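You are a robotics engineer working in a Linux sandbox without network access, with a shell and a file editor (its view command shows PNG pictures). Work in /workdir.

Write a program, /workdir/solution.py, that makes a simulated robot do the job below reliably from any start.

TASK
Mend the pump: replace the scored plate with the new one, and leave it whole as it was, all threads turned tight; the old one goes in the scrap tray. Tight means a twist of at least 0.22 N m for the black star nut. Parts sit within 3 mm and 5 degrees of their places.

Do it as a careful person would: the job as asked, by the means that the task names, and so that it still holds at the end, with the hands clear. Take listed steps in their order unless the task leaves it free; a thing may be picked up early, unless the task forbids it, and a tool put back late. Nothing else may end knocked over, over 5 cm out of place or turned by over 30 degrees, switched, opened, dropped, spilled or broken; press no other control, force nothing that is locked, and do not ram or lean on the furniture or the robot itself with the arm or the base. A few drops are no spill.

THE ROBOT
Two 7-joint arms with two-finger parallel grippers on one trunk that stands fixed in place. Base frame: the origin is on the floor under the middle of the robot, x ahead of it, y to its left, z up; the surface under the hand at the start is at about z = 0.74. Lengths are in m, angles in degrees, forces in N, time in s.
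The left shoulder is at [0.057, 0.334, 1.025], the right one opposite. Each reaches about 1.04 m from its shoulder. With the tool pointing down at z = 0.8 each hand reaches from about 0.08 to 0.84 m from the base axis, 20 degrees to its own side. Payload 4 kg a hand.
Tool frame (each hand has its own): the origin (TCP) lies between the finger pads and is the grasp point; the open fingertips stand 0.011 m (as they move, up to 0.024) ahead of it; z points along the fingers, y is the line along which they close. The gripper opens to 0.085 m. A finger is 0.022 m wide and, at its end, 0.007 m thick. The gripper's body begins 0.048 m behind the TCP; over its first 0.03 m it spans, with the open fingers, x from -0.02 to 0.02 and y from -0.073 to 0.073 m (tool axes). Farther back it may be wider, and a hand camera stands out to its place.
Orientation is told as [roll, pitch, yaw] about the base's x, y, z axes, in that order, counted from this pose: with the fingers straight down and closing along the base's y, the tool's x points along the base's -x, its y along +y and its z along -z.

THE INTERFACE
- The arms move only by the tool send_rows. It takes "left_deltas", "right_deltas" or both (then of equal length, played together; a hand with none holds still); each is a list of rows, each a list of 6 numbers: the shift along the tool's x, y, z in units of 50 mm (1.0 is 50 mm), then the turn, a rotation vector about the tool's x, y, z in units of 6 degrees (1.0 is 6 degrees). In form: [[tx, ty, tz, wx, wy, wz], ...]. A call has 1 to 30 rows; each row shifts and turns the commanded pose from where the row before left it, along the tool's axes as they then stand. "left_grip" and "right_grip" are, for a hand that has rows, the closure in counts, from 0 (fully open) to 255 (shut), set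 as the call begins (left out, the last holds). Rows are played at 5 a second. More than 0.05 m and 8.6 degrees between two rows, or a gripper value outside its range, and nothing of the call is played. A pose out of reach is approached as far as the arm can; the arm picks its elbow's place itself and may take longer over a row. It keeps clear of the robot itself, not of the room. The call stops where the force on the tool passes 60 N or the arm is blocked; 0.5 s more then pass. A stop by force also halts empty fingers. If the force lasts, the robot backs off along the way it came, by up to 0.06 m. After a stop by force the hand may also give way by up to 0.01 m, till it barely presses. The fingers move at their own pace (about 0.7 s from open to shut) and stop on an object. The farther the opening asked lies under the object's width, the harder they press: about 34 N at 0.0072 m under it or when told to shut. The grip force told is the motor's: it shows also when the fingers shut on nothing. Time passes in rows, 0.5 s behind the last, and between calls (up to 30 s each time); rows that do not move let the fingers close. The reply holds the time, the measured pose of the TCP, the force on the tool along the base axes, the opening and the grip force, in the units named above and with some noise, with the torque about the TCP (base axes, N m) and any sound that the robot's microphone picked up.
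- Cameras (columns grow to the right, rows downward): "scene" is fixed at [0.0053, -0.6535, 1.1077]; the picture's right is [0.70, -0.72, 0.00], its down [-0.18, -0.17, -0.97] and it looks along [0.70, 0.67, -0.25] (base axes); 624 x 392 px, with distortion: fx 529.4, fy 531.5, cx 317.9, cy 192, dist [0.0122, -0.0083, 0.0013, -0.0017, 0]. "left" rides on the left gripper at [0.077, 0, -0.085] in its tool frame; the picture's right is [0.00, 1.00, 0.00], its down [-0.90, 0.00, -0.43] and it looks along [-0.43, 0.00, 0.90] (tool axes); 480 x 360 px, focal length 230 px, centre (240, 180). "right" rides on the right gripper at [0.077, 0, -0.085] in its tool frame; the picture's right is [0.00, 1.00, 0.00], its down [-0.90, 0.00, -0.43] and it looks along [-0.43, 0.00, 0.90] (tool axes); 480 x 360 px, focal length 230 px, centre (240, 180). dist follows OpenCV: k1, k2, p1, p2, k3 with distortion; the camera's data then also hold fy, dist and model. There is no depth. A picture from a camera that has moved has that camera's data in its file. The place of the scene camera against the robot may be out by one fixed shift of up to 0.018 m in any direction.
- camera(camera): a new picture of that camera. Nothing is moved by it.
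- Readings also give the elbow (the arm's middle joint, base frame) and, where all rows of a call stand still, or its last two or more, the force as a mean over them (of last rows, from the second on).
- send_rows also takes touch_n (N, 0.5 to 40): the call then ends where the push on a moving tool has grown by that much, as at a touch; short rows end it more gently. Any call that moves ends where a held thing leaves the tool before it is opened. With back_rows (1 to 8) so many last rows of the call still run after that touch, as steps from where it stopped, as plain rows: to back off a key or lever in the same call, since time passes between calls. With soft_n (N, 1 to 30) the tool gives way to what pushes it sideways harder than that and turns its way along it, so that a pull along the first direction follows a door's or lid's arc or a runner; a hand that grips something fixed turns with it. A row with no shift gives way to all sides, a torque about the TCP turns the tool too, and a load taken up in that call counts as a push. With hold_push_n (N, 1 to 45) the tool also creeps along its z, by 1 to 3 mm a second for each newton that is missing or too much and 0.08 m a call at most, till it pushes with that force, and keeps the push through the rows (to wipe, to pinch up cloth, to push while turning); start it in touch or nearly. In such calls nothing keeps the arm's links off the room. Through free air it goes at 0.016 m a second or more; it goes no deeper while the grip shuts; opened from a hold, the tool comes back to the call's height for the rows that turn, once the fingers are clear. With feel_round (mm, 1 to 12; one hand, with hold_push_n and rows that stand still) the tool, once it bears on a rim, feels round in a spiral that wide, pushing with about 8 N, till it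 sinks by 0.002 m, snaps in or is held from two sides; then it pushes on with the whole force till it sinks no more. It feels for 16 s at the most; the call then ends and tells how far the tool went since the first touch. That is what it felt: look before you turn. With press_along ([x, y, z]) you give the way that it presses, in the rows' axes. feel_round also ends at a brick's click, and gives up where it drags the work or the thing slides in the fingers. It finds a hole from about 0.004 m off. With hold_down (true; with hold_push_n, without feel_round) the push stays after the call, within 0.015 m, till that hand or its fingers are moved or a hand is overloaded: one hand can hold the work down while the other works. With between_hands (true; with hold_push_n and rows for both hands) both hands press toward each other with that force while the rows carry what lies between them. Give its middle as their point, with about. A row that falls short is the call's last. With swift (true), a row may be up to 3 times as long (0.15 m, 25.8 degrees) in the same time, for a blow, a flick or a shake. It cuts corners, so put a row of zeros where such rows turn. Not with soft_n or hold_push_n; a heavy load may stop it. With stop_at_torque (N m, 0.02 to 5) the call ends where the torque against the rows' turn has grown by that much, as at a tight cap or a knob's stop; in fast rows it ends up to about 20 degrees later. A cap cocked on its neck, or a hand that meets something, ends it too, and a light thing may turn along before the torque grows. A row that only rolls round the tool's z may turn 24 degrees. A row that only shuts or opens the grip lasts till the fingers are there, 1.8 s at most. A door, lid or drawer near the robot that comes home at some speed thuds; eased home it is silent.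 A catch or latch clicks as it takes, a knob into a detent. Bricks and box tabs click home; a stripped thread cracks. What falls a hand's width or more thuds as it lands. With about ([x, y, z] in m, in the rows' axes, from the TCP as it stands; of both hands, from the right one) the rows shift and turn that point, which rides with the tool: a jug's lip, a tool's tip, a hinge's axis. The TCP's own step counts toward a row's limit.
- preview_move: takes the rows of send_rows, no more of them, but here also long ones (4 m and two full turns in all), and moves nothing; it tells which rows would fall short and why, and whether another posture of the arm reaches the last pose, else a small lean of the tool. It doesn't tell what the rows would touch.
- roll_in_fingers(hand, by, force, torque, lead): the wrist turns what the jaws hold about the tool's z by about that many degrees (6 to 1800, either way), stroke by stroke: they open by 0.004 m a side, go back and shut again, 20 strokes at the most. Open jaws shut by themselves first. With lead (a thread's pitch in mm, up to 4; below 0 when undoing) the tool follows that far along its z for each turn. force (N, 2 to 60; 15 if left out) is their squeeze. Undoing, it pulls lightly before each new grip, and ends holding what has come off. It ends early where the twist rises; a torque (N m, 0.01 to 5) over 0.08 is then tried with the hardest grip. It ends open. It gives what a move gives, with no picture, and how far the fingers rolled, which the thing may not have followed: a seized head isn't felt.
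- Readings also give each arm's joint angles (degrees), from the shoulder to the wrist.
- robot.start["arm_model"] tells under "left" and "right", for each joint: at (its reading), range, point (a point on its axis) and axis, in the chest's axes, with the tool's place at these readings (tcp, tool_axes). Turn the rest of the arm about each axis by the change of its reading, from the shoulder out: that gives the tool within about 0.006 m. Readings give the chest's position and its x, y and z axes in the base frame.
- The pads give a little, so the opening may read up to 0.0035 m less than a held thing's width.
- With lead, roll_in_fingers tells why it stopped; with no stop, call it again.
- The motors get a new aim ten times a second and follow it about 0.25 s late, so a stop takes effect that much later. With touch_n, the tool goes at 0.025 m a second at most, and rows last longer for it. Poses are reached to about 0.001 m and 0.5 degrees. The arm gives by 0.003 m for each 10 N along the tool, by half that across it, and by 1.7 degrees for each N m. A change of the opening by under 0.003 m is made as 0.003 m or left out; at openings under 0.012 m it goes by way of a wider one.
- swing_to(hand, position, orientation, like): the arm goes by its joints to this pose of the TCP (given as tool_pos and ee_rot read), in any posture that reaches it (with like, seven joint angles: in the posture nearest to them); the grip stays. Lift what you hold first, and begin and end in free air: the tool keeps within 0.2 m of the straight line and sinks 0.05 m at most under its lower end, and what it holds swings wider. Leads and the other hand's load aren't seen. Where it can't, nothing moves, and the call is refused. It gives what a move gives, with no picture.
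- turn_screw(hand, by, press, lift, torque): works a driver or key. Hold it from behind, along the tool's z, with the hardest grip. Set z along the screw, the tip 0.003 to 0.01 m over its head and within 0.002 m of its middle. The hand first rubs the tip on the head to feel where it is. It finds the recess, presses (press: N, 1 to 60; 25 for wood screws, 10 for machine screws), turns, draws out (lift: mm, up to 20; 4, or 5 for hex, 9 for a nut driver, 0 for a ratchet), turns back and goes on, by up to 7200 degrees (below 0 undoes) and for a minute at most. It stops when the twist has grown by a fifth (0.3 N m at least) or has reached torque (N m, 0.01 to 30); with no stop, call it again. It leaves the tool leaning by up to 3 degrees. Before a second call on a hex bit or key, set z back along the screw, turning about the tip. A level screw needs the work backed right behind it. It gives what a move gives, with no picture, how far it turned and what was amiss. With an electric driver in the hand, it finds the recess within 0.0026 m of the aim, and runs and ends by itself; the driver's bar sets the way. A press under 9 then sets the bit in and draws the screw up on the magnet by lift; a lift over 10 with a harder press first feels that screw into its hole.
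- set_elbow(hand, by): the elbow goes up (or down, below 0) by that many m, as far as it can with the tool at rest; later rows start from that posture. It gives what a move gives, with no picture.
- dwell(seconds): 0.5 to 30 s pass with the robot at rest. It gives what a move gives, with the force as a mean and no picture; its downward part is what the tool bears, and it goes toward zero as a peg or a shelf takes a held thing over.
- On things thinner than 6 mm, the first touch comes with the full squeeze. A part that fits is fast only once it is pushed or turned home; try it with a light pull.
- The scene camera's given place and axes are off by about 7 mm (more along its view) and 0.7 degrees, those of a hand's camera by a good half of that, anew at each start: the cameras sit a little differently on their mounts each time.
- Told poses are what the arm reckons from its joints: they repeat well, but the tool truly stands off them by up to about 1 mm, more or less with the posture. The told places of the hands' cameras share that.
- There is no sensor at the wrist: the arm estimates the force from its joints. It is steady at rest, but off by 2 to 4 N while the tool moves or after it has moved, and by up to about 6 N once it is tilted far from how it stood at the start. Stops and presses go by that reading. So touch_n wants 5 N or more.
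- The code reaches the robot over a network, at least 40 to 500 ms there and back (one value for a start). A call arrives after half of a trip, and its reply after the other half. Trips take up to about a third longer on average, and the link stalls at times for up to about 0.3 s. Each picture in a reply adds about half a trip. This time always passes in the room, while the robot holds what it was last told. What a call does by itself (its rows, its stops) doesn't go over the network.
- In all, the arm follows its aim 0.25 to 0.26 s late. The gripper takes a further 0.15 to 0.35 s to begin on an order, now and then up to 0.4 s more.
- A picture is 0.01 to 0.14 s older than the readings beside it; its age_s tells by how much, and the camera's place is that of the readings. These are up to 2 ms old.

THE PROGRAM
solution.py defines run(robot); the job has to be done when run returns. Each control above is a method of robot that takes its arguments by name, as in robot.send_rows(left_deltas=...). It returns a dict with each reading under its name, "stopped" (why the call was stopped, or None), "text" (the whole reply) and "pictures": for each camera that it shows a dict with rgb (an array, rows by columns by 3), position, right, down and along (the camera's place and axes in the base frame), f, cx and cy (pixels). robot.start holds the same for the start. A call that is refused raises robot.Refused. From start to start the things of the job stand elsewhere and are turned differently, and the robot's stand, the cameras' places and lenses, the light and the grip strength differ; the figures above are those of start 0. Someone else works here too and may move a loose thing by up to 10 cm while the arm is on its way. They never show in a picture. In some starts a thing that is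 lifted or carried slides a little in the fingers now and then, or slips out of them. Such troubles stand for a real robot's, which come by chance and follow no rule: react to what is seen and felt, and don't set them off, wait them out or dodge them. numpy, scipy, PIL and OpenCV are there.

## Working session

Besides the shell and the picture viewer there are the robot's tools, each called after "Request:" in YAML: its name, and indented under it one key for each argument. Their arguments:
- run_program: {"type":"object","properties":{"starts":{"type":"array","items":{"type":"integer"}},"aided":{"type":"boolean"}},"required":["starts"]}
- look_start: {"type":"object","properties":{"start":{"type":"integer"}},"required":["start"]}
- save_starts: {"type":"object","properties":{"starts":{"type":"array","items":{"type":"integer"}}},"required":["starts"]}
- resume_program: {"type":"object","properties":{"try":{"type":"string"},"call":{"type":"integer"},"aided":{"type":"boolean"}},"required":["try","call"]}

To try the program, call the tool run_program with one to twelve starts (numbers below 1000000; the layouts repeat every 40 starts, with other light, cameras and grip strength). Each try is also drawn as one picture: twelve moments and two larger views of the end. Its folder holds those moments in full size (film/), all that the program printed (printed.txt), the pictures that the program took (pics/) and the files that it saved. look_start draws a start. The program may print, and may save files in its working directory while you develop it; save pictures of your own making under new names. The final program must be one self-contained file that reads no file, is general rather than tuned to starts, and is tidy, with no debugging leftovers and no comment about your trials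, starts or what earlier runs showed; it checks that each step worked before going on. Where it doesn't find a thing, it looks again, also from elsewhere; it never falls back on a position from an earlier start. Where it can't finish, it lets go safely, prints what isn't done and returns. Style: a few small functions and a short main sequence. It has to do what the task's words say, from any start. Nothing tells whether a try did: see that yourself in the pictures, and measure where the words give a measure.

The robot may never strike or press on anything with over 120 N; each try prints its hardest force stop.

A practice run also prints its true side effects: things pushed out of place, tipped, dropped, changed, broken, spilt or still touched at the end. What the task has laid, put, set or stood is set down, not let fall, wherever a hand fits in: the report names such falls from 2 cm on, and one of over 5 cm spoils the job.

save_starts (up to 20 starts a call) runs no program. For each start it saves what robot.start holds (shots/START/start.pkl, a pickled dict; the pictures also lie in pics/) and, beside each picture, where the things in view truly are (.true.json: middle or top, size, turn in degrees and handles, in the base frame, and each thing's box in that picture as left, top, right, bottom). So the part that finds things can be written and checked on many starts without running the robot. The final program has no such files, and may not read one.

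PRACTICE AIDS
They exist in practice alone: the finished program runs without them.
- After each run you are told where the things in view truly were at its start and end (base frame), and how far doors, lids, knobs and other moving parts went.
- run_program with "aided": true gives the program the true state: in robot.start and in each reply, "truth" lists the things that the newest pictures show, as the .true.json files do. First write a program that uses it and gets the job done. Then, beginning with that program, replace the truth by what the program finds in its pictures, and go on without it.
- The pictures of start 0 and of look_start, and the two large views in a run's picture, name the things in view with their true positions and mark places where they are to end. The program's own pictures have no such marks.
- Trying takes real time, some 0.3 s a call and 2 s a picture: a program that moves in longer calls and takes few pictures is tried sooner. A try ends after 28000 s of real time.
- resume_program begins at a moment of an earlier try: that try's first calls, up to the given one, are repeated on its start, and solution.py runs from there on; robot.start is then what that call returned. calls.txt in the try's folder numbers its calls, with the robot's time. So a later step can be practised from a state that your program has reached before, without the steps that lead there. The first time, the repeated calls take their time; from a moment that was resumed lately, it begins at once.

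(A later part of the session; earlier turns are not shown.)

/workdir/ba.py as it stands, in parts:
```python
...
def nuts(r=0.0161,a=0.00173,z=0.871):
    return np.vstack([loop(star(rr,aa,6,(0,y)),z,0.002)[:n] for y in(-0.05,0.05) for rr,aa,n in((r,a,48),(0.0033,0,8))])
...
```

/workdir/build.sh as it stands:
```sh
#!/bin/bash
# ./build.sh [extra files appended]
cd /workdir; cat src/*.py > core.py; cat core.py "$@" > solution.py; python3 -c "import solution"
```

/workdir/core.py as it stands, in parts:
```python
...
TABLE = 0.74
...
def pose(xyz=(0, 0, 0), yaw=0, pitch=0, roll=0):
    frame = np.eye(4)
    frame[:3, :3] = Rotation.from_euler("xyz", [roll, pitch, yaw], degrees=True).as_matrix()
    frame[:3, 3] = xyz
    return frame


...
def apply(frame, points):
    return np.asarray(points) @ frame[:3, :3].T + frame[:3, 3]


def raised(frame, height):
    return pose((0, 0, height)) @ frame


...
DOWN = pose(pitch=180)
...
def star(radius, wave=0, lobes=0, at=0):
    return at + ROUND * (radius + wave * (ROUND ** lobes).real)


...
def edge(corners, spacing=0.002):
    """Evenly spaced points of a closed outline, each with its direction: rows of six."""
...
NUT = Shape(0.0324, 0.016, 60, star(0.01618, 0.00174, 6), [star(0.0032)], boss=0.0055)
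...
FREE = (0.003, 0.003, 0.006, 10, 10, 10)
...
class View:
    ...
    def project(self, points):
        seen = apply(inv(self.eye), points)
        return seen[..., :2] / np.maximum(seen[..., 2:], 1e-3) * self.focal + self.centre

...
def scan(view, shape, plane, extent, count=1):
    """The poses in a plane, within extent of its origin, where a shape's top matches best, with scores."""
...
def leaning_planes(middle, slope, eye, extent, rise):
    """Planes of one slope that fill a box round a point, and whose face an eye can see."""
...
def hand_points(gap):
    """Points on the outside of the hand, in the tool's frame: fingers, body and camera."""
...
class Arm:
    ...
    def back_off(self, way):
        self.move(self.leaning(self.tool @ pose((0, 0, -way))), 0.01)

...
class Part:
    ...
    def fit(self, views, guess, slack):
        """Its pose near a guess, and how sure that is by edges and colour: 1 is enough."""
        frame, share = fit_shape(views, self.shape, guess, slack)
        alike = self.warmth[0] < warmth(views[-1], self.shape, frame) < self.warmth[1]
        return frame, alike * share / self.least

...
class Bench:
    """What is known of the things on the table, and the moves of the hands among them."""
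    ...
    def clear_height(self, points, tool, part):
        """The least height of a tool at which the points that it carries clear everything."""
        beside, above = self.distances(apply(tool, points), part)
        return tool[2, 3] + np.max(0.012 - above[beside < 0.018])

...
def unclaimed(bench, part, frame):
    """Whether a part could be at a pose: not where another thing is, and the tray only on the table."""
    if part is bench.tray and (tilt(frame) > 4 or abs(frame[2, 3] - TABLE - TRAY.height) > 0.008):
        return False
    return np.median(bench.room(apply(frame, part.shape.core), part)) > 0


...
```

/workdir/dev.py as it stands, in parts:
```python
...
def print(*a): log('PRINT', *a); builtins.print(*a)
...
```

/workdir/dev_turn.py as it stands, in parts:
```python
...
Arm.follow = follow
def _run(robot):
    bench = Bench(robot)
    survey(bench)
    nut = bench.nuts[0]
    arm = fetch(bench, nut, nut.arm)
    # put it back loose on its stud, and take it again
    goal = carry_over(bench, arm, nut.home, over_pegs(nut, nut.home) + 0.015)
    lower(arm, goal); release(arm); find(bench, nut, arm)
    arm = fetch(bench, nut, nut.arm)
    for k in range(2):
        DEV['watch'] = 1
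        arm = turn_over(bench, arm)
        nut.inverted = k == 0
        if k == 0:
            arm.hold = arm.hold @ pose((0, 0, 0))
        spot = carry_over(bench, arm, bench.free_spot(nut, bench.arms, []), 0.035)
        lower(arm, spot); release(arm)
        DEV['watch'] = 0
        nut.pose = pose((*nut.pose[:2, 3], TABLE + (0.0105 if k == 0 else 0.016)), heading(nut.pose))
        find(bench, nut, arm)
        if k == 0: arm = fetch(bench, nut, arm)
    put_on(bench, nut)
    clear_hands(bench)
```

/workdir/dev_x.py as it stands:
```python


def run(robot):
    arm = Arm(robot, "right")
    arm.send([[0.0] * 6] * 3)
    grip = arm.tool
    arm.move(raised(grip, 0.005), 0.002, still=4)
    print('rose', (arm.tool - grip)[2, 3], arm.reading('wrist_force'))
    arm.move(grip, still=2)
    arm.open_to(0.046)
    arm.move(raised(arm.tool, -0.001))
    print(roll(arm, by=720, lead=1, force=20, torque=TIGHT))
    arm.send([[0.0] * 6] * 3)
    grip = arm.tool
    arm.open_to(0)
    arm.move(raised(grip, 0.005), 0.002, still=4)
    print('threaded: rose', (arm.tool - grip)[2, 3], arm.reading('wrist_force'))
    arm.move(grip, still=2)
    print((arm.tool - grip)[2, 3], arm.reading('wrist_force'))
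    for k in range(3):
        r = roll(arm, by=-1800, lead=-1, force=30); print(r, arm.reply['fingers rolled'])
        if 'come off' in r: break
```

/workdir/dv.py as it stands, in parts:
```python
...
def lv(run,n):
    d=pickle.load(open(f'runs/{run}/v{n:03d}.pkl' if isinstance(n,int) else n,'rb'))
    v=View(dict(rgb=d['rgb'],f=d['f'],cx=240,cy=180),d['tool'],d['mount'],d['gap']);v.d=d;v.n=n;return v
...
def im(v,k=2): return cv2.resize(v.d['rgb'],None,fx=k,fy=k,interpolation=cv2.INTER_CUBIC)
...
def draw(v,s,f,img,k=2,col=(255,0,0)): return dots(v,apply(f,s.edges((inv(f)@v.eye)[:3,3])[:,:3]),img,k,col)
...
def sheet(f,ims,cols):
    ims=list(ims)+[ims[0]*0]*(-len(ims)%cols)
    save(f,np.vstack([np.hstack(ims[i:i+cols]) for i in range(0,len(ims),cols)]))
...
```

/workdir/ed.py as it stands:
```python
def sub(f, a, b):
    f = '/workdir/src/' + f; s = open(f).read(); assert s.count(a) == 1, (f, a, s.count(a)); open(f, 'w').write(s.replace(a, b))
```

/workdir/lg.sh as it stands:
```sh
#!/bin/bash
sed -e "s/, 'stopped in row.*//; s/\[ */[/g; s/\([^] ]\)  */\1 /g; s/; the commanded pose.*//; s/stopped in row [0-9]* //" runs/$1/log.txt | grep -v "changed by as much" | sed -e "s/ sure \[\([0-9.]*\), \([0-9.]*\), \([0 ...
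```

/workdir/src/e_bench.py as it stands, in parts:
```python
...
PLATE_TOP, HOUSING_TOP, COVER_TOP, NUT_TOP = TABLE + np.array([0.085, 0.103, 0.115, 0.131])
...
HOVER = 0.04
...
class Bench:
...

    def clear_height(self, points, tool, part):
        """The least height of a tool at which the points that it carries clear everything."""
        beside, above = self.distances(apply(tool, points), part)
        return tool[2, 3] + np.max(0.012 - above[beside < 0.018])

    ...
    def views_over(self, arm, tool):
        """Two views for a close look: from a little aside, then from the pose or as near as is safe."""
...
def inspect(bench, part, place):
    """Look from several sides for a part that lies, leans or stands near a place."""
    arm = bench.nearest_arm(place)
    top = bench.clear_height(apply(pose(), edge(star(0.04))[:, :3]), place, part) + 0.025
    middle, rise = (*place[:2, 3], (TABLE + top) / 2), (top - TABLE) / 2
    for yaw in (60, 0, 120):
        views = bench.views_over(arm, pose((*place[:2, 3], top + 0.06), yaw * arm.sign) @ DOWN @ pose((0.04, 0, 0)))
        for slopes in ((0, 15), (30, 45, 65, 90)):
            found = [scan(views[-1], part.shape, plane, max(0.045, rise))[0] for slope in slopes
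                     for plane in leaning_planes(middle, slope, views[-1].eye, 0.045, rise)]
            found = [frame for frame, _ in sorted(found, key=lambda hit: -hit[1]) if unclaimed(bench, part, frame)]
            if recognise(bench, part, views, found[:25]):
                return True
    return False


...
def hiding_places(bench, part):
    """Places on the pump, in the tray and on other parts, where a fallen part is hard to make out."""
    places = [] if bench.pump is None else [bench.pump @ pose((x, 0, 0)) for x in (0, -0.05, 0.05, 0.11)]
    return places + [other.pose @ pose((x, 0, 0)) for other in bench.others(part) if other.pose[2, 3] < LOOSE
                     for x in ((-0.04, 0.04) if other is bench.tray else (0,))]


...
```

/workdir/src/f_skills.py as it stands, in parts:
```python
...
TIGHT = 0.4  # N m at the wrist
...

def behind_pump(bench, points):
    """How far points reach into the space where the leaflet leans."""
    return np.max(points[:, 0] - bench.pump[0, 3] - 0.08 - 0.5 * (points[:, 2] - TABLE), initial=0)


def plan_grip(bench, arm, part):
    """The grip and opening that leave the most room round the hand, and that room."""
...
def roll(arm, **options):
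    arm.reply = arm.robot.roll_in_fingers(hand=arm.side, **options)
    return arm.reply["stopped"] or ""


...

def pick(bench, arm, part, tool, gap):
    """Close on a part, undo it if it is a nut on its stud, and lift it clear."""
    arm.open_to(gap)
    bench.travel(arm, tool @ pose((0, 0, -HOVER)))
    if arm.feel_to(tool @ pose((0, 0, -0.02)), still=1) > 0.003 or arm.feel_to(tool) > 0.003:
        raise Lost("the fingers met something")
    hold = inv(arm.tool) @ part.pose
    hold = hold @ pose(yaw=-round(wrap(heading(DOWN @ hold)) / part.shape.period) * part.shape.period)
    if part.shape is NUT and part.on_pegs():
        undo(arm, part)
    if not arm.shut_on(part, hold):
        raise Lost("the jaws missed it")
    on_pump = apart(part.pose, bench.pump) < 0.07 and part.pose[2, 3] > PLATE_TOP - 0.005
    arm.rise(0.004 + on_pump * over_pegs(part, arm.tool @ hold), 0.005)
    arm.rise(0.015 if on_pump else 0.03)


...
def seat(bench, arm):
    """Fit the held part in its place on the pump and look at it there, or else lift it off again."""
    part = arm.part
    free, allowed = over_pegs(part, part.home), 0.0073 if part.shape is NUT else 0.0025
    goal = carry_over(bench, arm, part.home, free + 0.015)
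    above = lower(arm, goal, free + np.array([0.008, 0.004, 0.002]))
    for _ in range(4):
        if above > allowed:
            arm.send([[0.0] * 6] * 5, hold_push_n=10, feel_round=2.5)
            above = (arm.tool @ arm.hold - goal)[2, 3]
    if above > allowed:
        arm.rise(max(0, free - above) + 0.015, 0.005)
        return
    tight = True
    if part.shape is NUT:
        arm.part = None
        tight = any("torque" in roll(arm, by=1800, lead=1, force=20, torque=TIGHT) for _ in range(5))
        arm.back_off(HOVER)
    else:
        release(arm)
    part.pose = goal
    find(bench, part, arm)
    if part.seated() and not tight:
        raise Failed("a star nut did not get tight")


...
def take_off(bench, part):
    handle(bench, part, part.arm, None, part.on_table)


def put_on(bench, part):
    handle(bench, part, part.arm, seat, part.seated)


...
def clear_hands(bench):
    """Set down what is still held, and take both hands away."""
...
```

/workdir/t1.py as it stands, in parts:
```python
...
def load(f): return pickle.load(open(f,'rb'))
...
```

Request:
run_program:
  starts: [34,35,36,37,38,39,30,31,28,21,16,14]
  aided: true

```text
start 34: the program ran to its end; ended at 1971 s after 744 calls; force stops 0; side effects: none; picture: runs/031_start34/film.png
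truly, at the start (base frame, m): new plate middle [0.618, 0.231, 0.745], turned 72.0 degrees; blue rotor middle [0.69, -0.013, 0.834], turned -90.0 degrees; blue rotor middle [0.69, -0.047, 0.834], turned -45.0 degrees; steel rotor housing middle [0.69, -0.03, 0.834], turned -90.0 degrees; clear pump cover middle [0.69, -0.03, 0.849], turned -90.0 degrees; black star nut middle [0.69, 0.02, 0.863], turned -90.0 degrees; black star nut middle [0.69, -0.08, 0.863], turned -90.0 degrees; scored plate middle [0.69, -0.03, 0.82], turned -90.0 degrees; pump scrap top [0.721, -0.271, 0.744], turned -101.0 degrees; scrap tray middle [0.721, -0.271, 0.755], turned -101.0 degrees
truly, at the end (base frame, m): new plate middle [0.69, -0.031, 0.82], turned 90.0 degrees; blue rotor middle [0.69, -0.013, 0.834], turned -91.0 degrees; blue rotor middle [0.69, -0.048, 0.834], turned -45.0 degrees; steel rotor housing middle [0.69, -0.031, 0.834], turned -90.0 degrees; clear pump cover middle [0.69, -0.031, 0.849], turned -90.0 degrees; black star nut middle [0.69, 0.02, 0.863], turned 167.0 degrees; black star nut middle [0.69, -0.08, 0.863], turned -132.0 degrees; scored plate middle [0.722, -0.273, 0.749], turned -101.0 degrees; pump scrap top [0.723, -0.271, 0.744], turned -101.0 degrees; scrap tray middle [0.723, -0.271, 0.755], turned -101.0 degrees
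The pump is mended.

start 35: the program ran to its end; ended at 1679 s after 543 calls; force stops 0; side effects: none; picture: runs/031_start35/film.png
truly, at the start (base frame, m): new plate middle [0.642, 0.23, 0.745], turned -54.0 degrees; blue rotor middle [0.69, 0.087, 0.834], turned -90.0 degrees; blue rotor middle [0.69, 0.053, 0.834], turned -45.0 degrees; steel rotor housing middle [0.69, 0.07, 0.834], turned -90.0 degrees; clear pump cover middle [0.69, 0.07, 0.849], turned -90.0 degrees; black star nut middle [0.69, 0.12, 0.863], turned -90.0 degrees; black star nut middle [0.69, 0.02, 0.863], turned -90.0 degrees; scored plate middle [0.69, 0.07, 0.82], turned -90.0 degrees; pump scrap top [0.663, -0.206, 0.744], turned -64.0 degrees
truly, at the end (base frame, m): new plate middle [0.69, 0.071, 0.82], turned -90.0 degrees; blue rotor middle [0.69, 0.087, 0.834], turned -90.0 degrees; blue rotor middle [0.69, 0.053, 0.834], turned -45.0 degrees; steel rotor housing middle [0.691, 0.071, 0.834], turned -90.0 degrees; clear pump cover middle [0.69, 0.071, 0.849], turned -90.0 degrees; black star nut middle [0.69, 0.12, 0.863], turned 56.0 degrees; black star nut middle [0.69, 0.02, 0.863], turned 171.0 degrees; scored plate middle [0.664, -0.208, 0.749], turned -64.0 degrees; pump scrap top [0.663, -0.206, 0.744], turned -64.0 degrees; scrap tray middle [0.663, -0.206, 0.755], turned -64.0 degrees
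The pump is mended.

start 36: the program ran to its end; ended at 2030 s after 766 calls; force stops 0; side effects: none; picture: runs/031_start36/film.png
truly, at the start (base frame, m): new plate middle [0.562, 0.235, 0.745], turned -12.0 degrees; blue rotor middle [0.64, 0.137, 0.834], turned -90.0 degrees; blue rotor middle [0.64, 0.103, 0.834], turned -45.0 degrees; steel rotor housing middle [0.64, 0.12, 0.834], turned -90.0 degrees; clear pump cover middle [0.64, 0.12, 0.849], turned -90.0 degrees; black star nut middle [0.64, 0.17, 0.863], turned -90.0 degrees; black star nut middle [0.64, 0.07, 0.863], turned -90.0 degrees; scored plate middle [0.64, 0.12, 0.82], turned -90.0 degrees; pump scrap top [0.69, -0.186, 0.744], turned -120.0 degrees; scrap tray middle [0.69, -0.186, 0.755], turned -120.0 degrees
truly, at the end (base frame, m): new plate middle [0.64, 0.12, 0.82], turned 91.0 degrees; blue rotor middle [0.64, 0.137, 0.834], turned -91.0 degrees; blue rotor middle [0.64, 0.103, 0.834], turned -45.0 degrees; steel rotor housing middle [0.64, 0.12, 0.834], turned -91.0 degrees; clear pump cover middle [0.64, 0.12, 0.849], turned -90.0 degrees; black star nut middle [0.64, 0.17, 0.863], turned 118.0 degrees; black star nut middle [0.64, 0.07, 0.863], turned 164.0 degrees; scored plate middle [0.69, -0.185, 0.749], turned -121.0 degrees; pump scrap top [0.69, -0.186, 0.744], turned -120.0 degrees; scrap tray middle [0.69, -0.186, 0.755], turned -120.0 degrees
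The pump is mended.

start 37: the program ran to its end; ended at 1861 s after 657 calls; force stops 0; side effects: none; picture: runs/031_start37/film.png
truly, at the start (base frame, m): new plate middle [0.686, 0.247, 0.745], turned 133.0 degrees; blue rotor middle [0.64, 0.037, 0.834], turned -90.0 degrees; blue rotor middle [0.64, 0.003, 0.834], turned -45.0 degrees; steel rotor housing middle [0.64, 0.02, 0.834], turned -90.0 degrees; clear pump cover middle [0.64, 0.02, 0.849], turned -90.0 degrees; black star nut middle [0.64, 0.07, 0.863], turned -90.0 degrees; black star nut middle [0.64, -0.03, 0.863], turned -90.0 degrees; scored plate middle [0.64, 0.02, 0.82], turned -90.0 degrees; pump scrap top [0.679, -0.266, 0.744], turned -97.0 degrees; scrap tray middle [0.679, -0.266, 0.755], turned -97.0 degrees
truly, at the end (base frame, m): new plate middle [0.64, 0.02, 0.82], turned 90.0 degrees; blue rotor middle [0.64, 0.038, 0.834], turned -90.0 degrees; blue rotor middle [0.64, 0.004, 0.834], turned 45.0 degrees; steel rotor housing middle [0.641, 0.021, 0.834], turned -90.0 degrees; clear pump cover middle [0.64, 0.02, 0.849], turned -91.0 degrees; black star nut middle [0.64, 0.07, 0.863], turned 117.0 degrees; black star nut middle [0.64, -0.03, 0.863], turned -125.0 degrees; scored plate middle [0.678, -0.266, 0.749], turned -97.0 degrees; pump scrap top [0.679, -0.266, 0.744], turned -97.0 degrees; scrap tray middle [0.679, -0.266, 0.755], turned -97.0 degrees
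The pump is mended.

start 38: the program ran to its end; ended at 1478 s after 424 calls; force stops 0; side effects: none; picture: runs/031_start38/film.png
truly, at the start (base frame, m): new plate middle [0.528, 0.189, 0.745], turned -150.0 degrees; blue rotor middle [0.69, 0.087, 0.834], turned -90.0 degrees; blue rotor middle [0.69, 0.053, 0.834], turned -45.0 degrees; steel rotor housing middle [0.69, 0.07, 0.834], turned -90.0 degrees; clear pump cover middle [0.69, 0.07, 0.849], turned -90.0 degrees; black star nut middle [0.69, 0.12, 0.863], turned -90.0 degrees; black star nut middle [0.69, 0.02, 0.863], turned -90.0 degrees; scored plate middle [0.69, 0.07, 0.82], turned -90.0 degrees; pump scrap top [0.721, -0.214, 0.744], turned -103.0 degrees; scrap tray middle [0.721, -0.214, 0.755], turned -103.0 degrees
truly, at the end (base frame, m): new plate middle [0.528, 0.189, 0.745], turned -150.0 degrees; blue rotor middle [0.69, 0.087, 0.834], turned -90.0 degrees; blue rotor middle [0.69, 0.053, 0.834], turned -45.0 degrees; steel rotor housing middle [0.69, 0.07, 0.834], turned -90.0 degrees; clear pump cover middle [0.69, 0.07, 0.849], turned -90.0 degrees; black star nut middle [0.459, 0.092, 0.756], turned 78.0 degrees; black star nut middle [0.46, 0.271, 0.748], turned 121.0 degrees; scored plate middle [0.69, 0.07, 0.82], turned -90.0 degrees; pump scrap top [0.721, -0.214, 0.744], turned -103.0 degrees; scrap tray middle [0.721, -0.214, 0.755], turned -103.0 degrees
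Not done: the star nut was not found.

start 39: the program ran to its end; ended at 1867 s after 702 calls; force stops 0; side effects: none; picture: runs/031_start39/film.png
truly, at the start (base frame, m): new plate middle [0.666, 0.227, 0.745], turned 146.0 degrees; blue rotor middle [0.64, 0.087, 0.834], turned -90.0 degrees; blue rotor middle [0.64, 0.053, 0.834], turned -45.0 degrees; steel rotor housing middle [0.64, 0.07, 0.834], turned -90.0 degrees; clear pump cover middle [0.64, 0.07, 0.849], turned -90.0 degrees; black star nut middle [0.64, 0.12, 0.863], turned -90.0 degrees; black star nut middle [0.64, 0.02, 0.863], turned -90.0 degrees; scored plate middle [0.64, 0.07, 0.82], turned -90.0 degrees; pump scrap top [0.615, -0.167, 0.744], turned -89.0 degrees; scrap tray middle [0.615, -0.167, 0.755], turned -89.0 degrees
truly, at the end (base frame, m): new plate middle [0.64, 0.071, 0.82], turned 90.0 degrees; blue rotor middle [0.64, 0.088, 0.834], turned 0.0 degrees; blue rotor middle [0.64, 0.053, 0.834], turned 136.0 degrees; steel rotor housing middle [0.64, 0.07, 0.834], turned -90.0 degrees; clear pump cover middle [0.64, 0.071, 0.849], turned -90.0 degrees; black star nut middle [0.64, 0.12, 0.863], turned -123.0 degrees; black star nut middle [0.64, 0.02, 0.863], turned 168.0 degrees; scored plate middle [0.615, -0.169, 0.749], turned -89.0 degrees; scrap tray middle [0.615, -0.167, 0.755], turned -89.0 degrees
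The pump is mended.

start 30: the program ran to its end; ended at 1697 s after 588 calls; force stops 0; side effects: none; picture: runs/031_start30/film.png
truly, at the start (base frame, m): new plate middle [0.614, 0.177, 0.745], turned -165.0 degrees; blue rotor middle [0.69, -0.063, 0.834], turned -90.0 degrees; blue rotor middle [0.69, -0.097, 0.834], turned -45.0 degrees; steel rotor housing middle [0.69, -0.08, 0.834], turned -90.0 degrees; clear pump cover middle [0.69, -0.08, 0.849], turned -90.0 degrees; black star nut middle [0.69, -0.03, 0.863], turned -90.0 degrees; black star nut middle [0.69, -0.13, 0.863], turned -90.0 degrees; scored plate middle [0.69, -0.08, 0.82], turned -90.0 degrees; pump scrap top [0.673, -0.364, 0.744], turned -83.0 degrees; scrap tray middle [0.673, -0.364, 0.755], turned -83.0 degrees
truly, at the end (base frame, m): new plate middle [0.69, -0.08, 0.82], turned -90.0 degrees; blue rotor middle [0.69, -0.063, 0.834], turned -91.0 degrees; blue rotor middle [0.69, -0.097, 0.834], turned 134.0 degrees; steel rotor housing middle [0.69, -0.079, 0.834], turned -90.0 degrees; clear pump cover middle [0.69, -0.08, 0.849], turned -90.0 degrees; black star nut middle [0.69, -0.03, 0.863], turned -125.0 degrees; black star nut middle [0.69, -0.13, 0.863], turned -128.0 degrees; scored plate middle [0.673, -0.367, 0.749], turned -83.0 degrees; pump scrap top [0.673, -0.364, 0.744], turned -83.0 degrees; scrap tray middle [0.673, -0.364, 0.755], turned -83.0 degrees
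The pump is mended.

start 31: the program ran to its end; ended at 1771 s after 676 calls; force stops 0; side effects: none; picture: runs/031_start31/film.png
truly, at the start (base frame, m): new plate middle [0.589, 0.165, 0.745], turned -68.0 degrees; blue rotor middle [0.69, 0.187, 0.834], turned -90.0 degrees; blue rotor middle [0.69, 0.153, 0.834], turned -45.0 degrees; steel rotor housing middle [0.69, 0.17, 0.834], turned -90.0 degrees; clear pump cover middle [0.69, 0.17, 0.849], turned -90.0 degrees; black star nut middle [0.69, 0.22, 0.863], turned -90.0 degrees; black star nut middle [0.69, 0.12, 0.863], turned -90.0 degrees; scored plate middle [0.69, 0.17, 0.82], turned -90.0 degrees; pump scrap top [0.696, -0.129, 0.744], turned -89.0 degrees; scrap tray middle [0.696, -0.129, 0.755], turned -89.0 degrees
truly, at the end (base frame, m): new plate middle [0.691, 0.17, 0.82], turned -90.0 degrees; blue rotor middle [0.69, 0.187, 0.834], turned -90.0 degrees; blue rotor middle [0.69, 0.154, 0.834], turned -45.0 degrees; steel rotor housing middle [0.689, 0.17, 0.834], turned -90.0 degrees; clear pump cover middle [0.69, 0.17, 0.849], turned -91.0 degrees; black star nut middle [0.69, 0.22, 0.863], turned -122.0 degrees; black star nut middle [0.69, 0.12, 0.863], turned -5.0 degrees; scored plate middle [0.695, -0.13, 0.749], turned -90.0 degrees; pump scrap top [0.696, -0.129, 0.744], turned -89.0 degrees; scrap tray middle [0.696, -0.129, 0.755], turned -89.0 degrees
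The pump is mended.

start 28: the program ran to its end; ended at 2095 s after 887 calls; force stops 0; side effects: none; picture: runs/031_start28/film.png
truly, at the start (base frame, m): new plate middle [0.727, 0.103, 0.745], turned 88.0 degrees; blue rotor middle [0.64, 0.137, 0.834], turned -90.0 degrees; blue rotor middle [0.64, 0.103, 0.834], turned -45.0 degrees; steel rotor housing middle [0.64, 0.12, 0.834], turned -90.0 degrees; clear pump cover middle [0.64, 0.12, 0.849], turned -90.0 degrees; black star nut middle [0.64, 0.17, 0.863], turned -90.0 degrees; black star nut middle [0.64, 0.07, 0.863], turned -90.0 degrees; scored plate middle [0.64, 0.12, 0.82], turned -90.0 degrees; pump scrap top [0.67, -0.1, 0.744], turned -79.0 degrees; scrap tray middle [0.67, -0.1, 0.755], turned -79.0 degrees
truly, at the end (base frame, m): new plate middle [0.641, 0.12, 0.82], turned 90.0 degrees; blue rotor middle [0.64, 0.137, 0.834], turned -90.0 degrees; blue rotor middle [0.64, 0.104, 0.834], turned -45.0 degrees; steel rotor housing middle [0.64, 0.12, 0.834], turned -90.0 degrees; clear pump cover middle [0.64, 0.121, 0.849], turned -90.0 degrees; black star nut middle [0.64, 0.07, 0.863], turned -9.0 degrees; black star nut middle [0.64, 0.17, 0.863], turned -56.0 degrees; scrap tray middle [0.67, -0.1, 0.755], turned -79.0 degrees
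The pump is mended.

start 21: the program ran to its end; ended at 1951 s after 750 calls; force stops 0; side effects: none; picture: runs/031_start21/film.png
truly, at the start (base frame, m): new plate middle [0.632, 0.386, 0.745], turned -60.0 degrees; blue rotor middle [0.69, 0.137, 0.834], turned -90.0 degrees; blue rotor middle [0.69, 0.103, 0.834], turned -45.0 degrees; steel rotor housing middle [0.69, 0.12, 0.834], turned -90.0 degrees; clear pump cover middle [0.69, 0.12, 0.849], turned -90.0 degrees; black star nut middle [0.69, 0.17, 0.863], turned -90.0 degrees; black star nut middle [0.69, 0.07, 0.863], turned -90.0 degrees; scored plate middle [0.69, 0.12, 0.82], turned -90.0 degrees; pump scrap top [0.757, -0.125, 0.744], turned -89.0 degrees
truly, at the end (base frame, m): new plate middle [0.69, 0.12, 0.82], turned -90.0 degrees; blue rotor middle [0.69, 0.138, 0.834], turned -90.0 degrees; blue rotor middle [0.69, 0.103, 0.834], turned -45.0 degrees; steel rotor housing middle [0.691, 0.12, 0.834], turned -90.0 degrees; clear pump cover middle [0.69, 0.121, 0.849], turned -90.0 degrees; black star nut middle [0.69, 0.17, 0.863], turned 54.0 degrees; black star nut middle [0.69, 0.07, 0.863], turned 53.0 degrees; scored plate middle [0.757, -0.125, 0.749], turned -89.0 degrees; pump scrap top [0.757, -0.125, 0.744], turned -89.0 degrees
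The pump is mended.

start 16: the program ran to its end; ended at 1976 s after 682 calls; force stops 0; side effects: none; picture: runs/031_start16/film.png
truly, at the start (base frame, m): new plate middle [0.644, 0.113, 0.745], turned 37.0 degrees; blue rotor middle [0.64, -0.013, 0.834], turned -90.0 degrees; blue rotor middle [0.64, -0.047, 0.834], turned -45.0 degrees; steel rotor housing middle [0.64, -0.03, 0.834], turned -90.0 degrees; clear pump cover middle [0.64, -0.03, 0.849], turned -90.0 degrees; black star nut middle [0.64, 0.02, 0.863], turned -90.0 degrees; black star nut middle [0.64, -0.08, 0.863], turned -90.0 degrees; scored plate middle [0.64, -0.03, 0.82], turned -90.0 degrees; pump scrap top [0.579, -0.315, 0.744], turned -74.0 degrees; scrap tray middle [0.579, -0.315, 0.755], turned -74.0 degrees
truly, at the end (base frame, m): new plate middle [0.64, -0.03, 0.82], turned 90.0 degrees; blue rotor middle [0.64, -0.013, 0.834], turned 90.0 degrees; blue rotor middle [0.64, -0.047, 0.834], turned -45.0 degrees; steel rotor housing middle [0.64, -0.029, 0.834], turned -90.0 degrees; clear pump cover middle [0.641, -0.03, 0.849], turned -90.0 degrees; black star nut middle [0.64, 0.02, 0.863], turned 174.0 degrees; black star nut middle [0.64, -0.08, 0.863], turned -128.0 degrees; scored plate middle [0.58, -0.316, 0.749], turned -74.0 degrees; pump scrap top [0.579, -0.315, 0.744], turned -74.0 degrees; scrap tray middle [0.579, -0.315, 0.755], turned -74.0 degrees
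The pump is mended.

start 14: the program ran to its end; ended at 2347 s after 781 calls; force stops 0; side effects: none; picture: runs/031_start14/film.png
truly, at the start (base frame, m): new plate middle [0.722, 0.091, 0.745], turned -13.0 degrees; blue rotor middle [0.69, -0.013, 0.834], turned -90.0 degrees; blue rotor middle [0.69, -0.047, 0.834], turned -45.0 degrees; steel rotor housing middle [0.69, -0.03, 0.834], turned -90.0 degrees; clear pump cover middle [0.69, -0.03, 0.849], turned -90.0 degrees; black star nut middle [0.69, 0.02, 0.863], turned -90.0 degrees; black star nut middle [0.69, -0.08, 0.863], turned -90.0 degrees; scored plate middle [0.69, -0.03, 0.82], turned -90.0 degrees; pump scrap top [0.724, -0.312, 0.744], turned -68.0 degrees; scrap tray middle [0.724, -0.312, 0.755], turned -68.0 degrees
truly, at the end (base frame, m): new plate middle [0.69, -0.03, 0.82], turned 90.0 degrees; blue rotor middle [0.69, -0.012, 0.834], turned -90.0 degrees; blue rotor middle [0.691, -0.047, 0.834], turned -45.0 degrees; steel rotor housing middle [0.69, -0.03, 0.834], turned -90.0 degrees; clear pump cover middle [0.69, -0.03, 0.849], turned -90.0 degrees; black star nut middle [0.69, 0.02, 0.863], turned 116.0 degrees; black star nut middle [0.69, -0.08, 0.863], turned -130.0 degrees; scored plate middle [0.726, -0.313, 0.749], turned -68.0 degrees; pump scrap top [0.724, -0.312, 0.744], turned -68.0 degrees; scrap tray middle [0.724, -0.312, 0.755], turned -68.0 degrees
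The pump is mended.
```

```bash
cd /workdir; grep -h "'lead': 1," runs/0{17,23,24,31}_*/log.txt | sed "s/.*torque': 0.4} //; s/, 'fingers.*//; s/{'fingers.*/none/" | sort | uniq -c; grep "'lead': 1," runs/031_start28/log.txt | cut -c1-250;  ./lg.sh 031_start38 200 | awk -F'[][ ]' '$2>540' | grep -v "inspect False" | head -50; grep -c "blocked\|FORCE" runs/031_*/log.txt | tr '\n' ' '
```

```text
    164 none
      1 {'stopped': 'it turns too hard, or the strokes slip, at about 0.23 N m'
      1 {'stopped': 'it turns too hard, or the strokes slip, at about 0.24 N m'
      1 {'stopped': 'it turns too hard, or the strokes slip, at about 0.26 N m'
      1 {'stopped': 'it turns too hard, or the strokes slip, at about 0.27 N m'
      1 {'stopped': 'the grip shut on nothing', 'heard': 'thud'
     82 {'stopped': 'the twist at the wrist rose to the torque asked for'
[1374 c613]    * roll_in_fingers {'hand': 'left', 'by': 1800, 'lead': 1, 'force': 20, 'torque': 0.4} {'fingers rolled': 800.0, 'strokes': 5}
[1436 c614]    * roll_in_fingers {'hand': 'left', 'by': 1800, 'lead': 1, 'force': 20, 'torque': 0.4} {'fingers rolled': 720.0, 'strokes': 5}
[1505 c615]    * roll_in_fingers {'hand': 'left', 'by': 1800, 'lead': 1, 'force': 20, 'torque': 0.4} {'stopped': 'the twist at the wrist rose to the torque asked for', 'fingers rolled': 656.0, 'strokes': 6}
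[1928 c860]    * roll_in_fingers {'hand': 'left', 'by': 1800, 'lead': 1, 'force': 20, 'torque': 0.4} {'fingers rolled': 800.0, 'strokes': 5}
[1990 c861]    * roll_in_fingers {'hand': 'left', 'by': 1800, 'lead': 1, 'force': 20, 'torque': 0.4} {'fingers rolled': 720.0, 'strokes': 5}
[2060 c862]    * roll_in_fingers {'hand': 'left', 'by': 1800, 'lead': 1, 'force': 20, 'torque': 0.4} {'stopped': 'the twist at the wrist rose to the torque asked for', 'fingers rolled': 655.0, 'strokes': 6}
[577 c102]   INJECT drop star nut [690.4 120.6 884.2] y-106.9 t0.5
[580 c104]   !! pick Lost('injected, over its pegs')
[582 c105]  search star nut
[656 c154]   inspect star nut [689.5 120.1 870.1] y-90.0 t0.0
[669 c162]   > inspect True
[669 c162]  > search [689.1 119.7 877.5] y15.3 t0.0 err[-0.9 -0.3 0.5]
[681 c169]  > look left star nut True v31 [689.5 120.5 876.1] y15.1 t0.0 s1.72,1.72 err[-0.5 0.5 -0.9]
[681 c169]  pick left grip [-0. 0. 9.2] y75 open 46
[695 c178]  > pick gap 32.8
[699 c179]  INJECT drop star nut [466.3 128.5 791.1] y86.7 t0.1
[701 c181]  !! travel Lost('injected, over its pegs')
[703 c182]  search star nut
[709 c186]   > strangers v32 [[461.0, 92.0]]
[715 c190]   > strangers v33 [[462.0, 85.0]]
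[749 c211]   > strangers v38 [[464.0, 95.0]]
[777 c231]   inspect star nut [461.3 91.5 752. ] y0.0 t0.0
[827 c253]   inspect star nut [527.6 188.4 749.8] y29.5 t0.0
[883 c274]   inspect star nut [459.3 270.2 756. ] y90.6 t0.0
[940 c295]   inspect star nut [689.5 120.1 870.1] y-90.0 t0.0
[1027 c316]   inspect star nut [689.4 70.1 870.1] y-90.0 t0.0
[1122 c337]   inspect star nut [689.4 20.1 870.1] y-90.0 t0.0
[1214 c358]   inspect star nut [689.4 -39.9 870.1] y-90.0 t0.0
[1327 c380]   inspect star nut [731. -177.5 768.4] y76.9 t0.0
[1405 c401]   inspect star nut [712.9 -255.4 768.4] y76.9 t0.0
[1463 c422]   !! search Failed('the star nut was not found')
[1463 c422] PRINT Not done: the star nut was not found.
[1478 c424] END
runs/031_start14/log.txt:0 runs/031_start16/log.txt:0 runs/031_start21/log.txt:0 runs/031_start28/log.txt:0 runs/031_start30/log.txt:0 runs/031_start31/log.txt:0 runs/031_start34/log.txt:0 runs/031_start35/log.txt:0 runs/031_start36/log.txt:0 runs/031_start37/log.txt:0 runs/031_start38/log.txt:0 runs/031_start39/log.txt:0 
```

```bash
cd /workdir; grep "too hard" runs/0{17,23,24,31}_*/log.txt | grep "'lead': 1," | cut -c1-60; awk -F'[][ ]' '$2>770 && $2<830' runs/031_start38/log.txt | cut -c1-200; cat dv.py; python3 dv.py 031_start38 32 44 45 46 47 48 49
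```

```text
runs/024_start26/log.txt:[1666 c650]    * roll_in_fingers {'
runs/024_start26/log.txt:[1721 c651]    * roll_in_fingers {'
runs/024_start26/log.txt:[1750 c652]    * roll_in_fingers {'
runs/024_start26/log.txt:[1817 c653]    * roll_in_fingers {'
[771 c227]   > strangers v42 []
[777 c231]   > strangers v43 []
[777 c231]   inspect star nut [461.3  91.5 752. ] y0.0 t0.0
[827 c253]   > inspect False
[827 c253]   inspect star nut [527.6 188.4 749.8] y29.5 t0.0
from core import *
import pickle,glob,time,sys
np.set_printoptions(suppress=True,precision=2,linewidth=200)
def lv(run,n):
    d=pickle.load(open(f'runs/{run}/v{n:03d}.pkl' if isinstance(n,int) else n,'rb'))
    v=View(dict(rgb=d['rgb'],f=d['f'],cx=240,cy=180),d['tool'],d['mount'],d['gap']);v.d=d;v.n=n;return v
KEY={'scrap tray':TRAY,'new plate':PLATE,'scored plate':PLATE,'steel rotor housing':HOUSING,'clear pump cover':COVER,'blue rotor':ROTOR,'black star nut':NUT}
def truths(v):
    for t in v.d['truth'] or []:
        if t['name'] in KEY:
            s=KEY[t['name']];yield t['name'],s,pose(np.array(t['centre'])+[0,0,s.height/2],t['yaw']+45*(s is ROTOR)),t
def im(v,k=2): return cv2.resize(v.d['rgb'],None,fx=k,fy=k,interpolation=cv2.INTER_CUBIC)
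def dots(v,P,img,k=2,col=(255,0,0)):
    for u,w in v.project(P):
        if abs(u)<2e3 and abs(w)<2e3: cv2.circle(img,(int((u+.5)*k*16-8),int((w+.5)*k*16-8)),10,col,-1,cv2.LINE_AA,4)
    return img
def draw(v,s,f,img,k=2,col=(255,0,0)): return dots(v,apply(f,s.edges((inv(f)@v.eye)[:3,3])[:,:3]),img,k,col)
def save(f,img): cv2.imwrite(f,np.ascontiguousarray(img[...,::-1]))
def sheet(f,ims,cols):
    ims=list(ims)+[ims[0]*0]*(-len(ims)%cols)
    save(f,np.vstack([np.hstack(ims[i:i+cols]) for i in range(0,len(ims),cols)]))
def show(run,ns,cols=4,k=1,f='v/a.png'):
    ims=[]
    for n in ns:
        i=im(lv(*n) if isinstance(n,tuple) else lv(run,n),k);cv2.putText(i,str(n),(4,14),0,.5,(255,255,0),1);ims.append(i)
    sheet(f,ims,cols)
if __name__=='__main__': show(sys.argv[1],[int(x) for x in sys.argv[2:]],min(4,len(sys.argv)-2),1 if len(sys.argv)>4 else 2)
```

View /workdir/v/a.png

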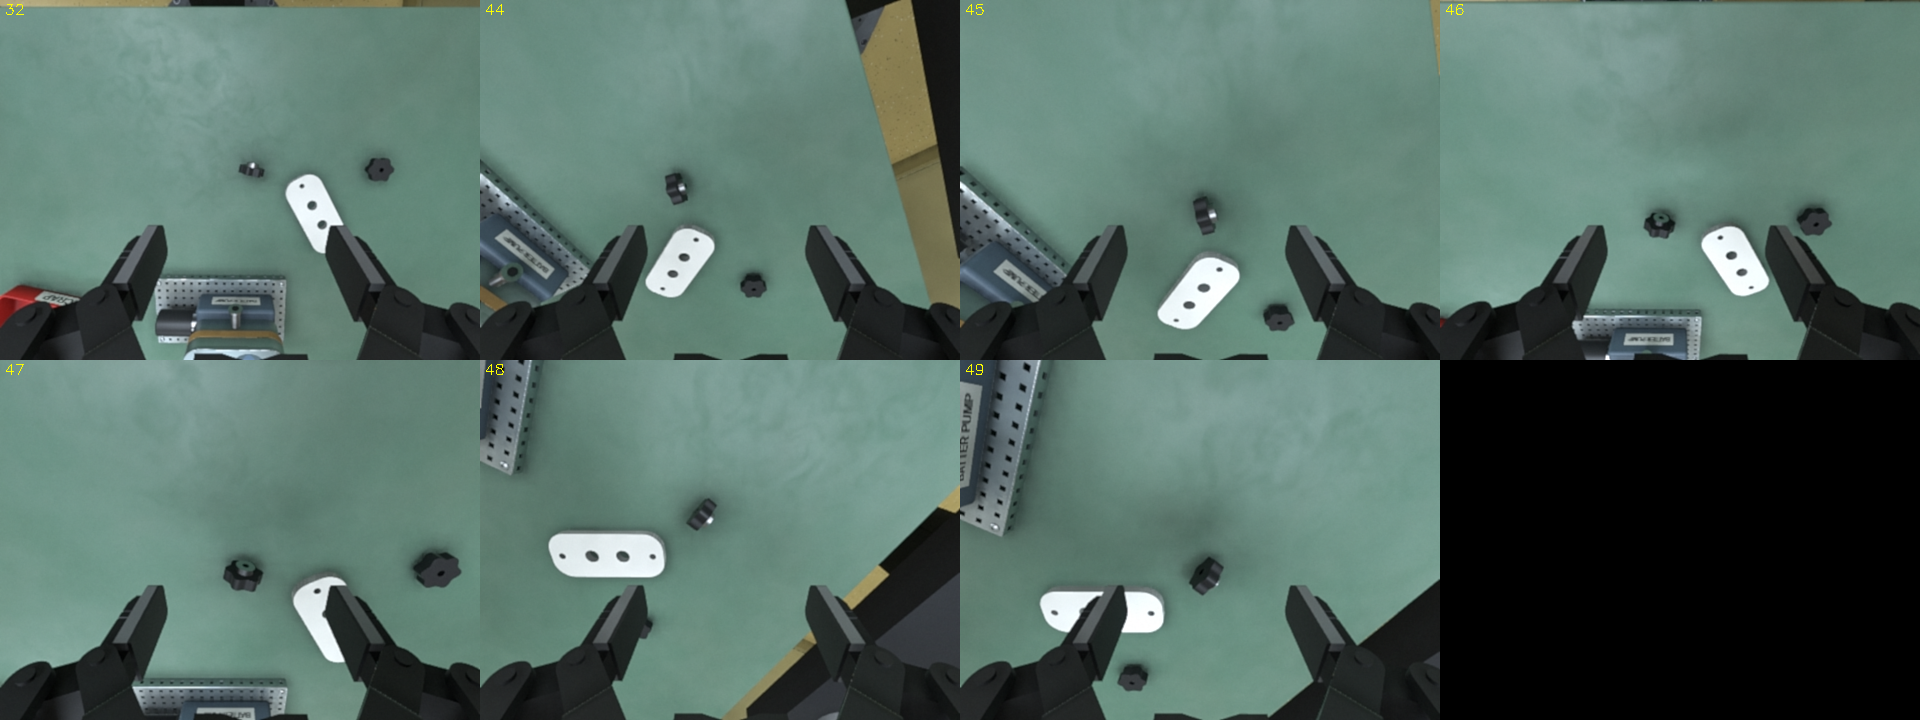

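```bash
cd /workdir; ./build.sh; cat > t15.py <<'E'
from dv import *
run='031_start38'
class R: start={}
b=Bench(R); part=b.nuts[1]
place=pose((0.4613,0.0915,0.752))
top=b.clear_height(apply(pose(), edge(star(0.04))[:, :3]), place, part)+0.025
middle,rise=(*place[:2,3],(TABLE+top)/2),(top-TABLE)/2
print([t for t in lv(run,45).d['truth'] if 'nut' in t['name']])
ims=[]
for n in (45,47,49):
    views=[lv(run,n-1),lv(run,n)]
    found=[scan(views[-1],NUT,plane,max(.045,rise))[0] for slope in (30,45,65,90) for plane in leaning_planes(middle,slope,views[-1].eye,.045,rise)]
    found=[f for f,_ in sorted(found,key=lambda h:-h[1]) if unclaimed(b,part,f)][:25]
    fits=[]
    for k,g in enumerate(found):
        for seen in (views[-1:],views,views): g,s=part.fit(seen,g,FREE)
        fits.append((s*.88,k,g))
    fits.sort(key=lambda f:-f[0])
    for s,k,g in fits[:4]: print(n,k,round(s,2),g[:3,3]*1e3,g[:3,2])
    for v in views:
        i=draw(v,NUT,fits[0][2],im(v,6),6); u,w=(v.project(np.array([.459,.092,.756]))*6).astype(int); ims.append(i[w-150:w+150,u-150:u+150])
sheet('v/a.png',ims,6)
E
python3 t15.py
```

```text
[{'name': 'black star nut', 'centre': [0.459, 0.092, 0.756], 'size': [0.034, 0.032, 0.016], 'yaw': 78.0, 'tilt': 90, 'foot_top_z': [0.733, 0.779]}, {'name': 'black star nut', 'centre': [0.46, 0.271, 0.748], 'size': [0.034, 0.032, 0.016], 'yaw': 121.0, 'tilt': 0, 'foot_top_z': [0.74, 0.756]}]
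45 8 0.53 [451.98  86.37 767.67] [-0.42 -0.3   0.86]
45 9 0.53 [451.5   85.   769.75] [-0.26 -0.35  0.9 ]
45 3 0.51 [461.63  88.1  744.3 ] [-0.19 -0.47  0.86]
45 5 0.49 [455.1   83.48 750.18] [-0.82 -0.44  0.37]
47 14 0.97 [457.78  91.54 758.04] [-0.71  0.29  0.64]
47 21 0.89 [458.39  91.45 757.29] [-0.72  0.27  0.64]
47 1 0.87 [457.68  91.55 758.19] [-0.7   0.28  0.65]
47 0 0.87 [456.39  91.32 759.86] [-0.69  0.27  0.67]
49 2 0.92 [465.76  90.59 754.81] [ 0.98 -0.2  -0.01]
49 18 0.64 [462.68  88.28 762.96] [-0.35 -0.28  0.89]
49 0 0.61 [460.64  91.29 755.5 ] [ 0.82 -0.34  0.46]
49 12 0.59 [465.32  88.1  760.84] [ 0.33 -0.27  0.9 ]
```

View /workdir/v/a.png

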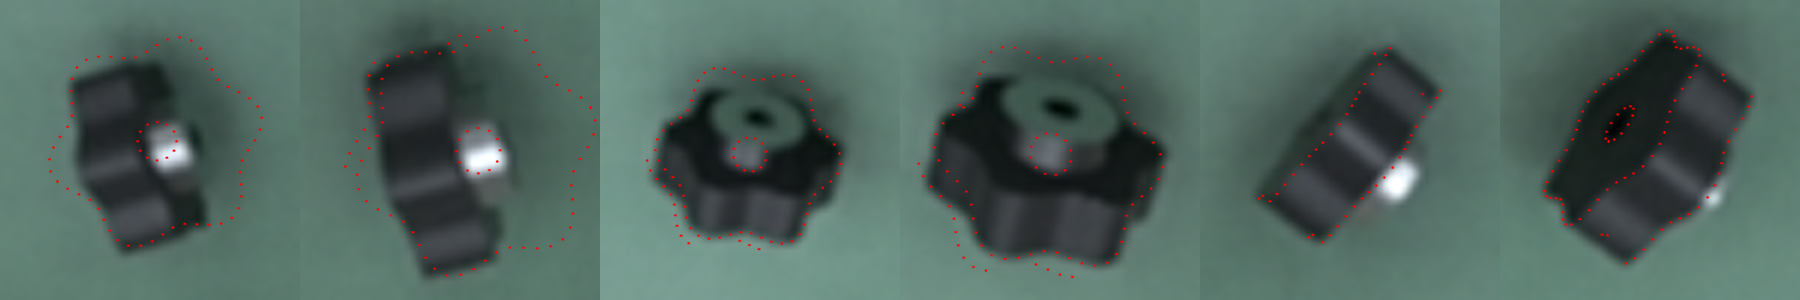

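```bash
cd /workdir; python3 - <<'E'
from ed import sub
sub('f_skills.py','''def behind_pump(bench, points):
    """How far points reach into the space where the leaflet leans."""
    return np.max(points[:, 0] - bench.pump[0, 3] - 0.08 - 0.5 * (points[:, 2] - TABLE), initial=0)


''','')
sub('e_bench.py','''    def clear_height(self, points, tool, part):
''','''    def behind_pump(self, points):
        """How far points reach into the space where the leaflet leans."""
        return np.max(points[:, 0] - self.pump[0, 3] - 0.08 - 0.5 * (points[:, 2] - TABLE), initial=0)

    def clear_height(self, points, tool, part):
''')
s=open('src/f_skills.py').read().replace('behind_pump(bench, ','bench.behind_pump(')
open('src/f_skills.py','w').write(s)
sub('e_bench.py','''    for yaw in (60, 0, 120):
        views = bench.views_over(arm, pose((*place[:2, 3], top + 0.06), yaw * arm.sign) @ DOWN @ pose((0.04, 0, 0)))
''','''    for yaw in (60, 0, 120, 180, 240):
        tool = pose((*place[:2, 3], top + 0.06), yaw * arm.sign) @ DOWN @ pose((0.04, 0, 0))
        if yaw > 120 and bench.behind_pump(apply(tool, hand_points(arm.OPEN))):
            continue
        views = bench.views_over(arm, tool)
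''')
sub('e_bench.py','''    top = bench.clear_height(apply(pose(), edge(star(0.04))[:, :3]), place, part) + 0.025
''','''    top = bench.clear_height(edge(star(0.04))[:, :3], place, part) + 0.025
''')
sub('e_bench.py','''    places = [] if bench.pump is None else [bench.pump @ pose((x, 0, 0)) for x in (0, -0.05, 0.05, 0.11)]
''','''    places = [bench.pump @ pose((x, 0, 0)) for x in (0, -0.05, 0.05, 0.11)]
''')
sub('f_skills.py','''def pick(bench, arm, part, tool, gap):
''','''def tighten(arm):
    """Screw a nut down, and try it a second time; tells whether the twist rose to the mark."""
    arm.part, reached = None, 0
    for _ in range(6):
        if reached < 2:
            reached += "torque" in roll(arm, by=1800, lead=1, force=20, torque=TIGHT)
    arm.back_off(HOVER)
    return reached > 0


def pick(bench, arm, part, tool, gap):
''')
sub('f_skills.py','''        arm.part = None
        tight = any("torque" in roll(arm, by=1800, lead=1, force=20, torque=TIGHT) for _ in range(5))
        arm.back_off(HOVER)
''','''        tight = tighten(arm)
''')
E
python3 - <<'E'
import pickle,glob,numpy as np
m={}
for f in sorted(glob.glob('/workdir/runs/031_start38/v0*.pkl')):
    d=pickle.load(open(f,'rb')); m[d['side']]=d['mount'].round(6).tolist()
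open('/workdir/dev_x.py','w').write(f'''

def _run(robot):
    bench = Bench(robot)
    M = {m}
    for arm in bench.arms: arm.mount = np.array(M[arm.side])
    bench.pump = pose((.6894, .0701, .8701), -90)
    for part, top in ((bench.old_plate, PLATE_TOP), (bench.housing, HOUSING_TOP), (bench.cover, COVER_TOP)):
        part.pose = part.home = raised(bench.pump, top - NUT_TOP)
    bench.new_plate.pose = pose((.5276, .1884, .7498), 29.5); bench.tray.pose = pose((.722, -.2164, .7684), 76.9)
    for nut, y in zip(bench.nuts, (.0201, .1201)):
        nut.home, nut.arm = pose((.6894, y, .8701)), bench.arms[0]
    bench.nuts[0].pose = pose((.4593, .2702, .756), 90.6)
    nut = bench.nuts[1]; nut.pose = pose((.466, .128, .79))
    inspect(bench, nut, pose((.4613, .0915, .752)))
    take_off(bench, nut)
    for nut in bench.nuts: put_on(bench, nut)
    clear_hands(bench)
''')
E
./build.sh dev.py dev_x.py
```

```text
(no output)
```

Request:
resume_program:
  try: "031_start38"
  call: 231
  aided: true

```text
start 38: the program ran to its end; ended at 1369 s after 113 calls; force stops 0; side effects: none; picture: runs/032_start38/film.png
truly, at the start (base frame, m): new plate middle [0.528, 0.189, 0.745], turned -150.0 degrees; blue rotor middle [0.69, 0.087, 0.834], turned -90.0 degrees; blue rotor middle [0.69, 0.053, 0.834], turned -45.0 degrees; steel rotor housing middle [0.69, 0.07, 0.834], turned -90.0 degrees; clear pump cover middle [0.69, 0.07, 0.849], turned -90.0 degrees; black star nut middle [0.69, 0.12, 0.863], turned -90.0 degrees; black star nut middle [0.69, 0.02, 0.863], turned -90.0 degrees; scored plate middle [0.69, 0.07, 0.82], turned -90.0 degrees; pump scrap top [0.721, -0.214, 0.744], turned -103.0 degrees; scrap tray middle [0.721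, -0.214, 0.755], turned -103.0 degrees
truly, at the end (base frame, m): new plate middle [0.528, 0.189, 0.745], turned -150.0 degrees; blue rotor middle [0.69, 0.087, 0.834], turned -90.0 degrees; blue rotor middle [0.69, 0.053, 0.834], turned -45.0 degrees; steel rotor housing middle [0.69, 0.07, 0.834], turned -90.0 degrees; clear pump cover middle [0.69, 0.07, 0.849], turned -90.0 degrees; black star nut middle [0.69, 0.12, 0.863], turned -10.0 degrees; black star nut middle [0.69, 0.02, 0.863], turned 50.0 degrees; scored plate middle [0.69, 0.07, 0.82], turned -90.0 degrees; pump scrap top [0.721, -0.214, 0.744], turned -103.0 degrees; scrap tray middle [0.721, -0.214, 0.755], turned -103.0 degrees
```

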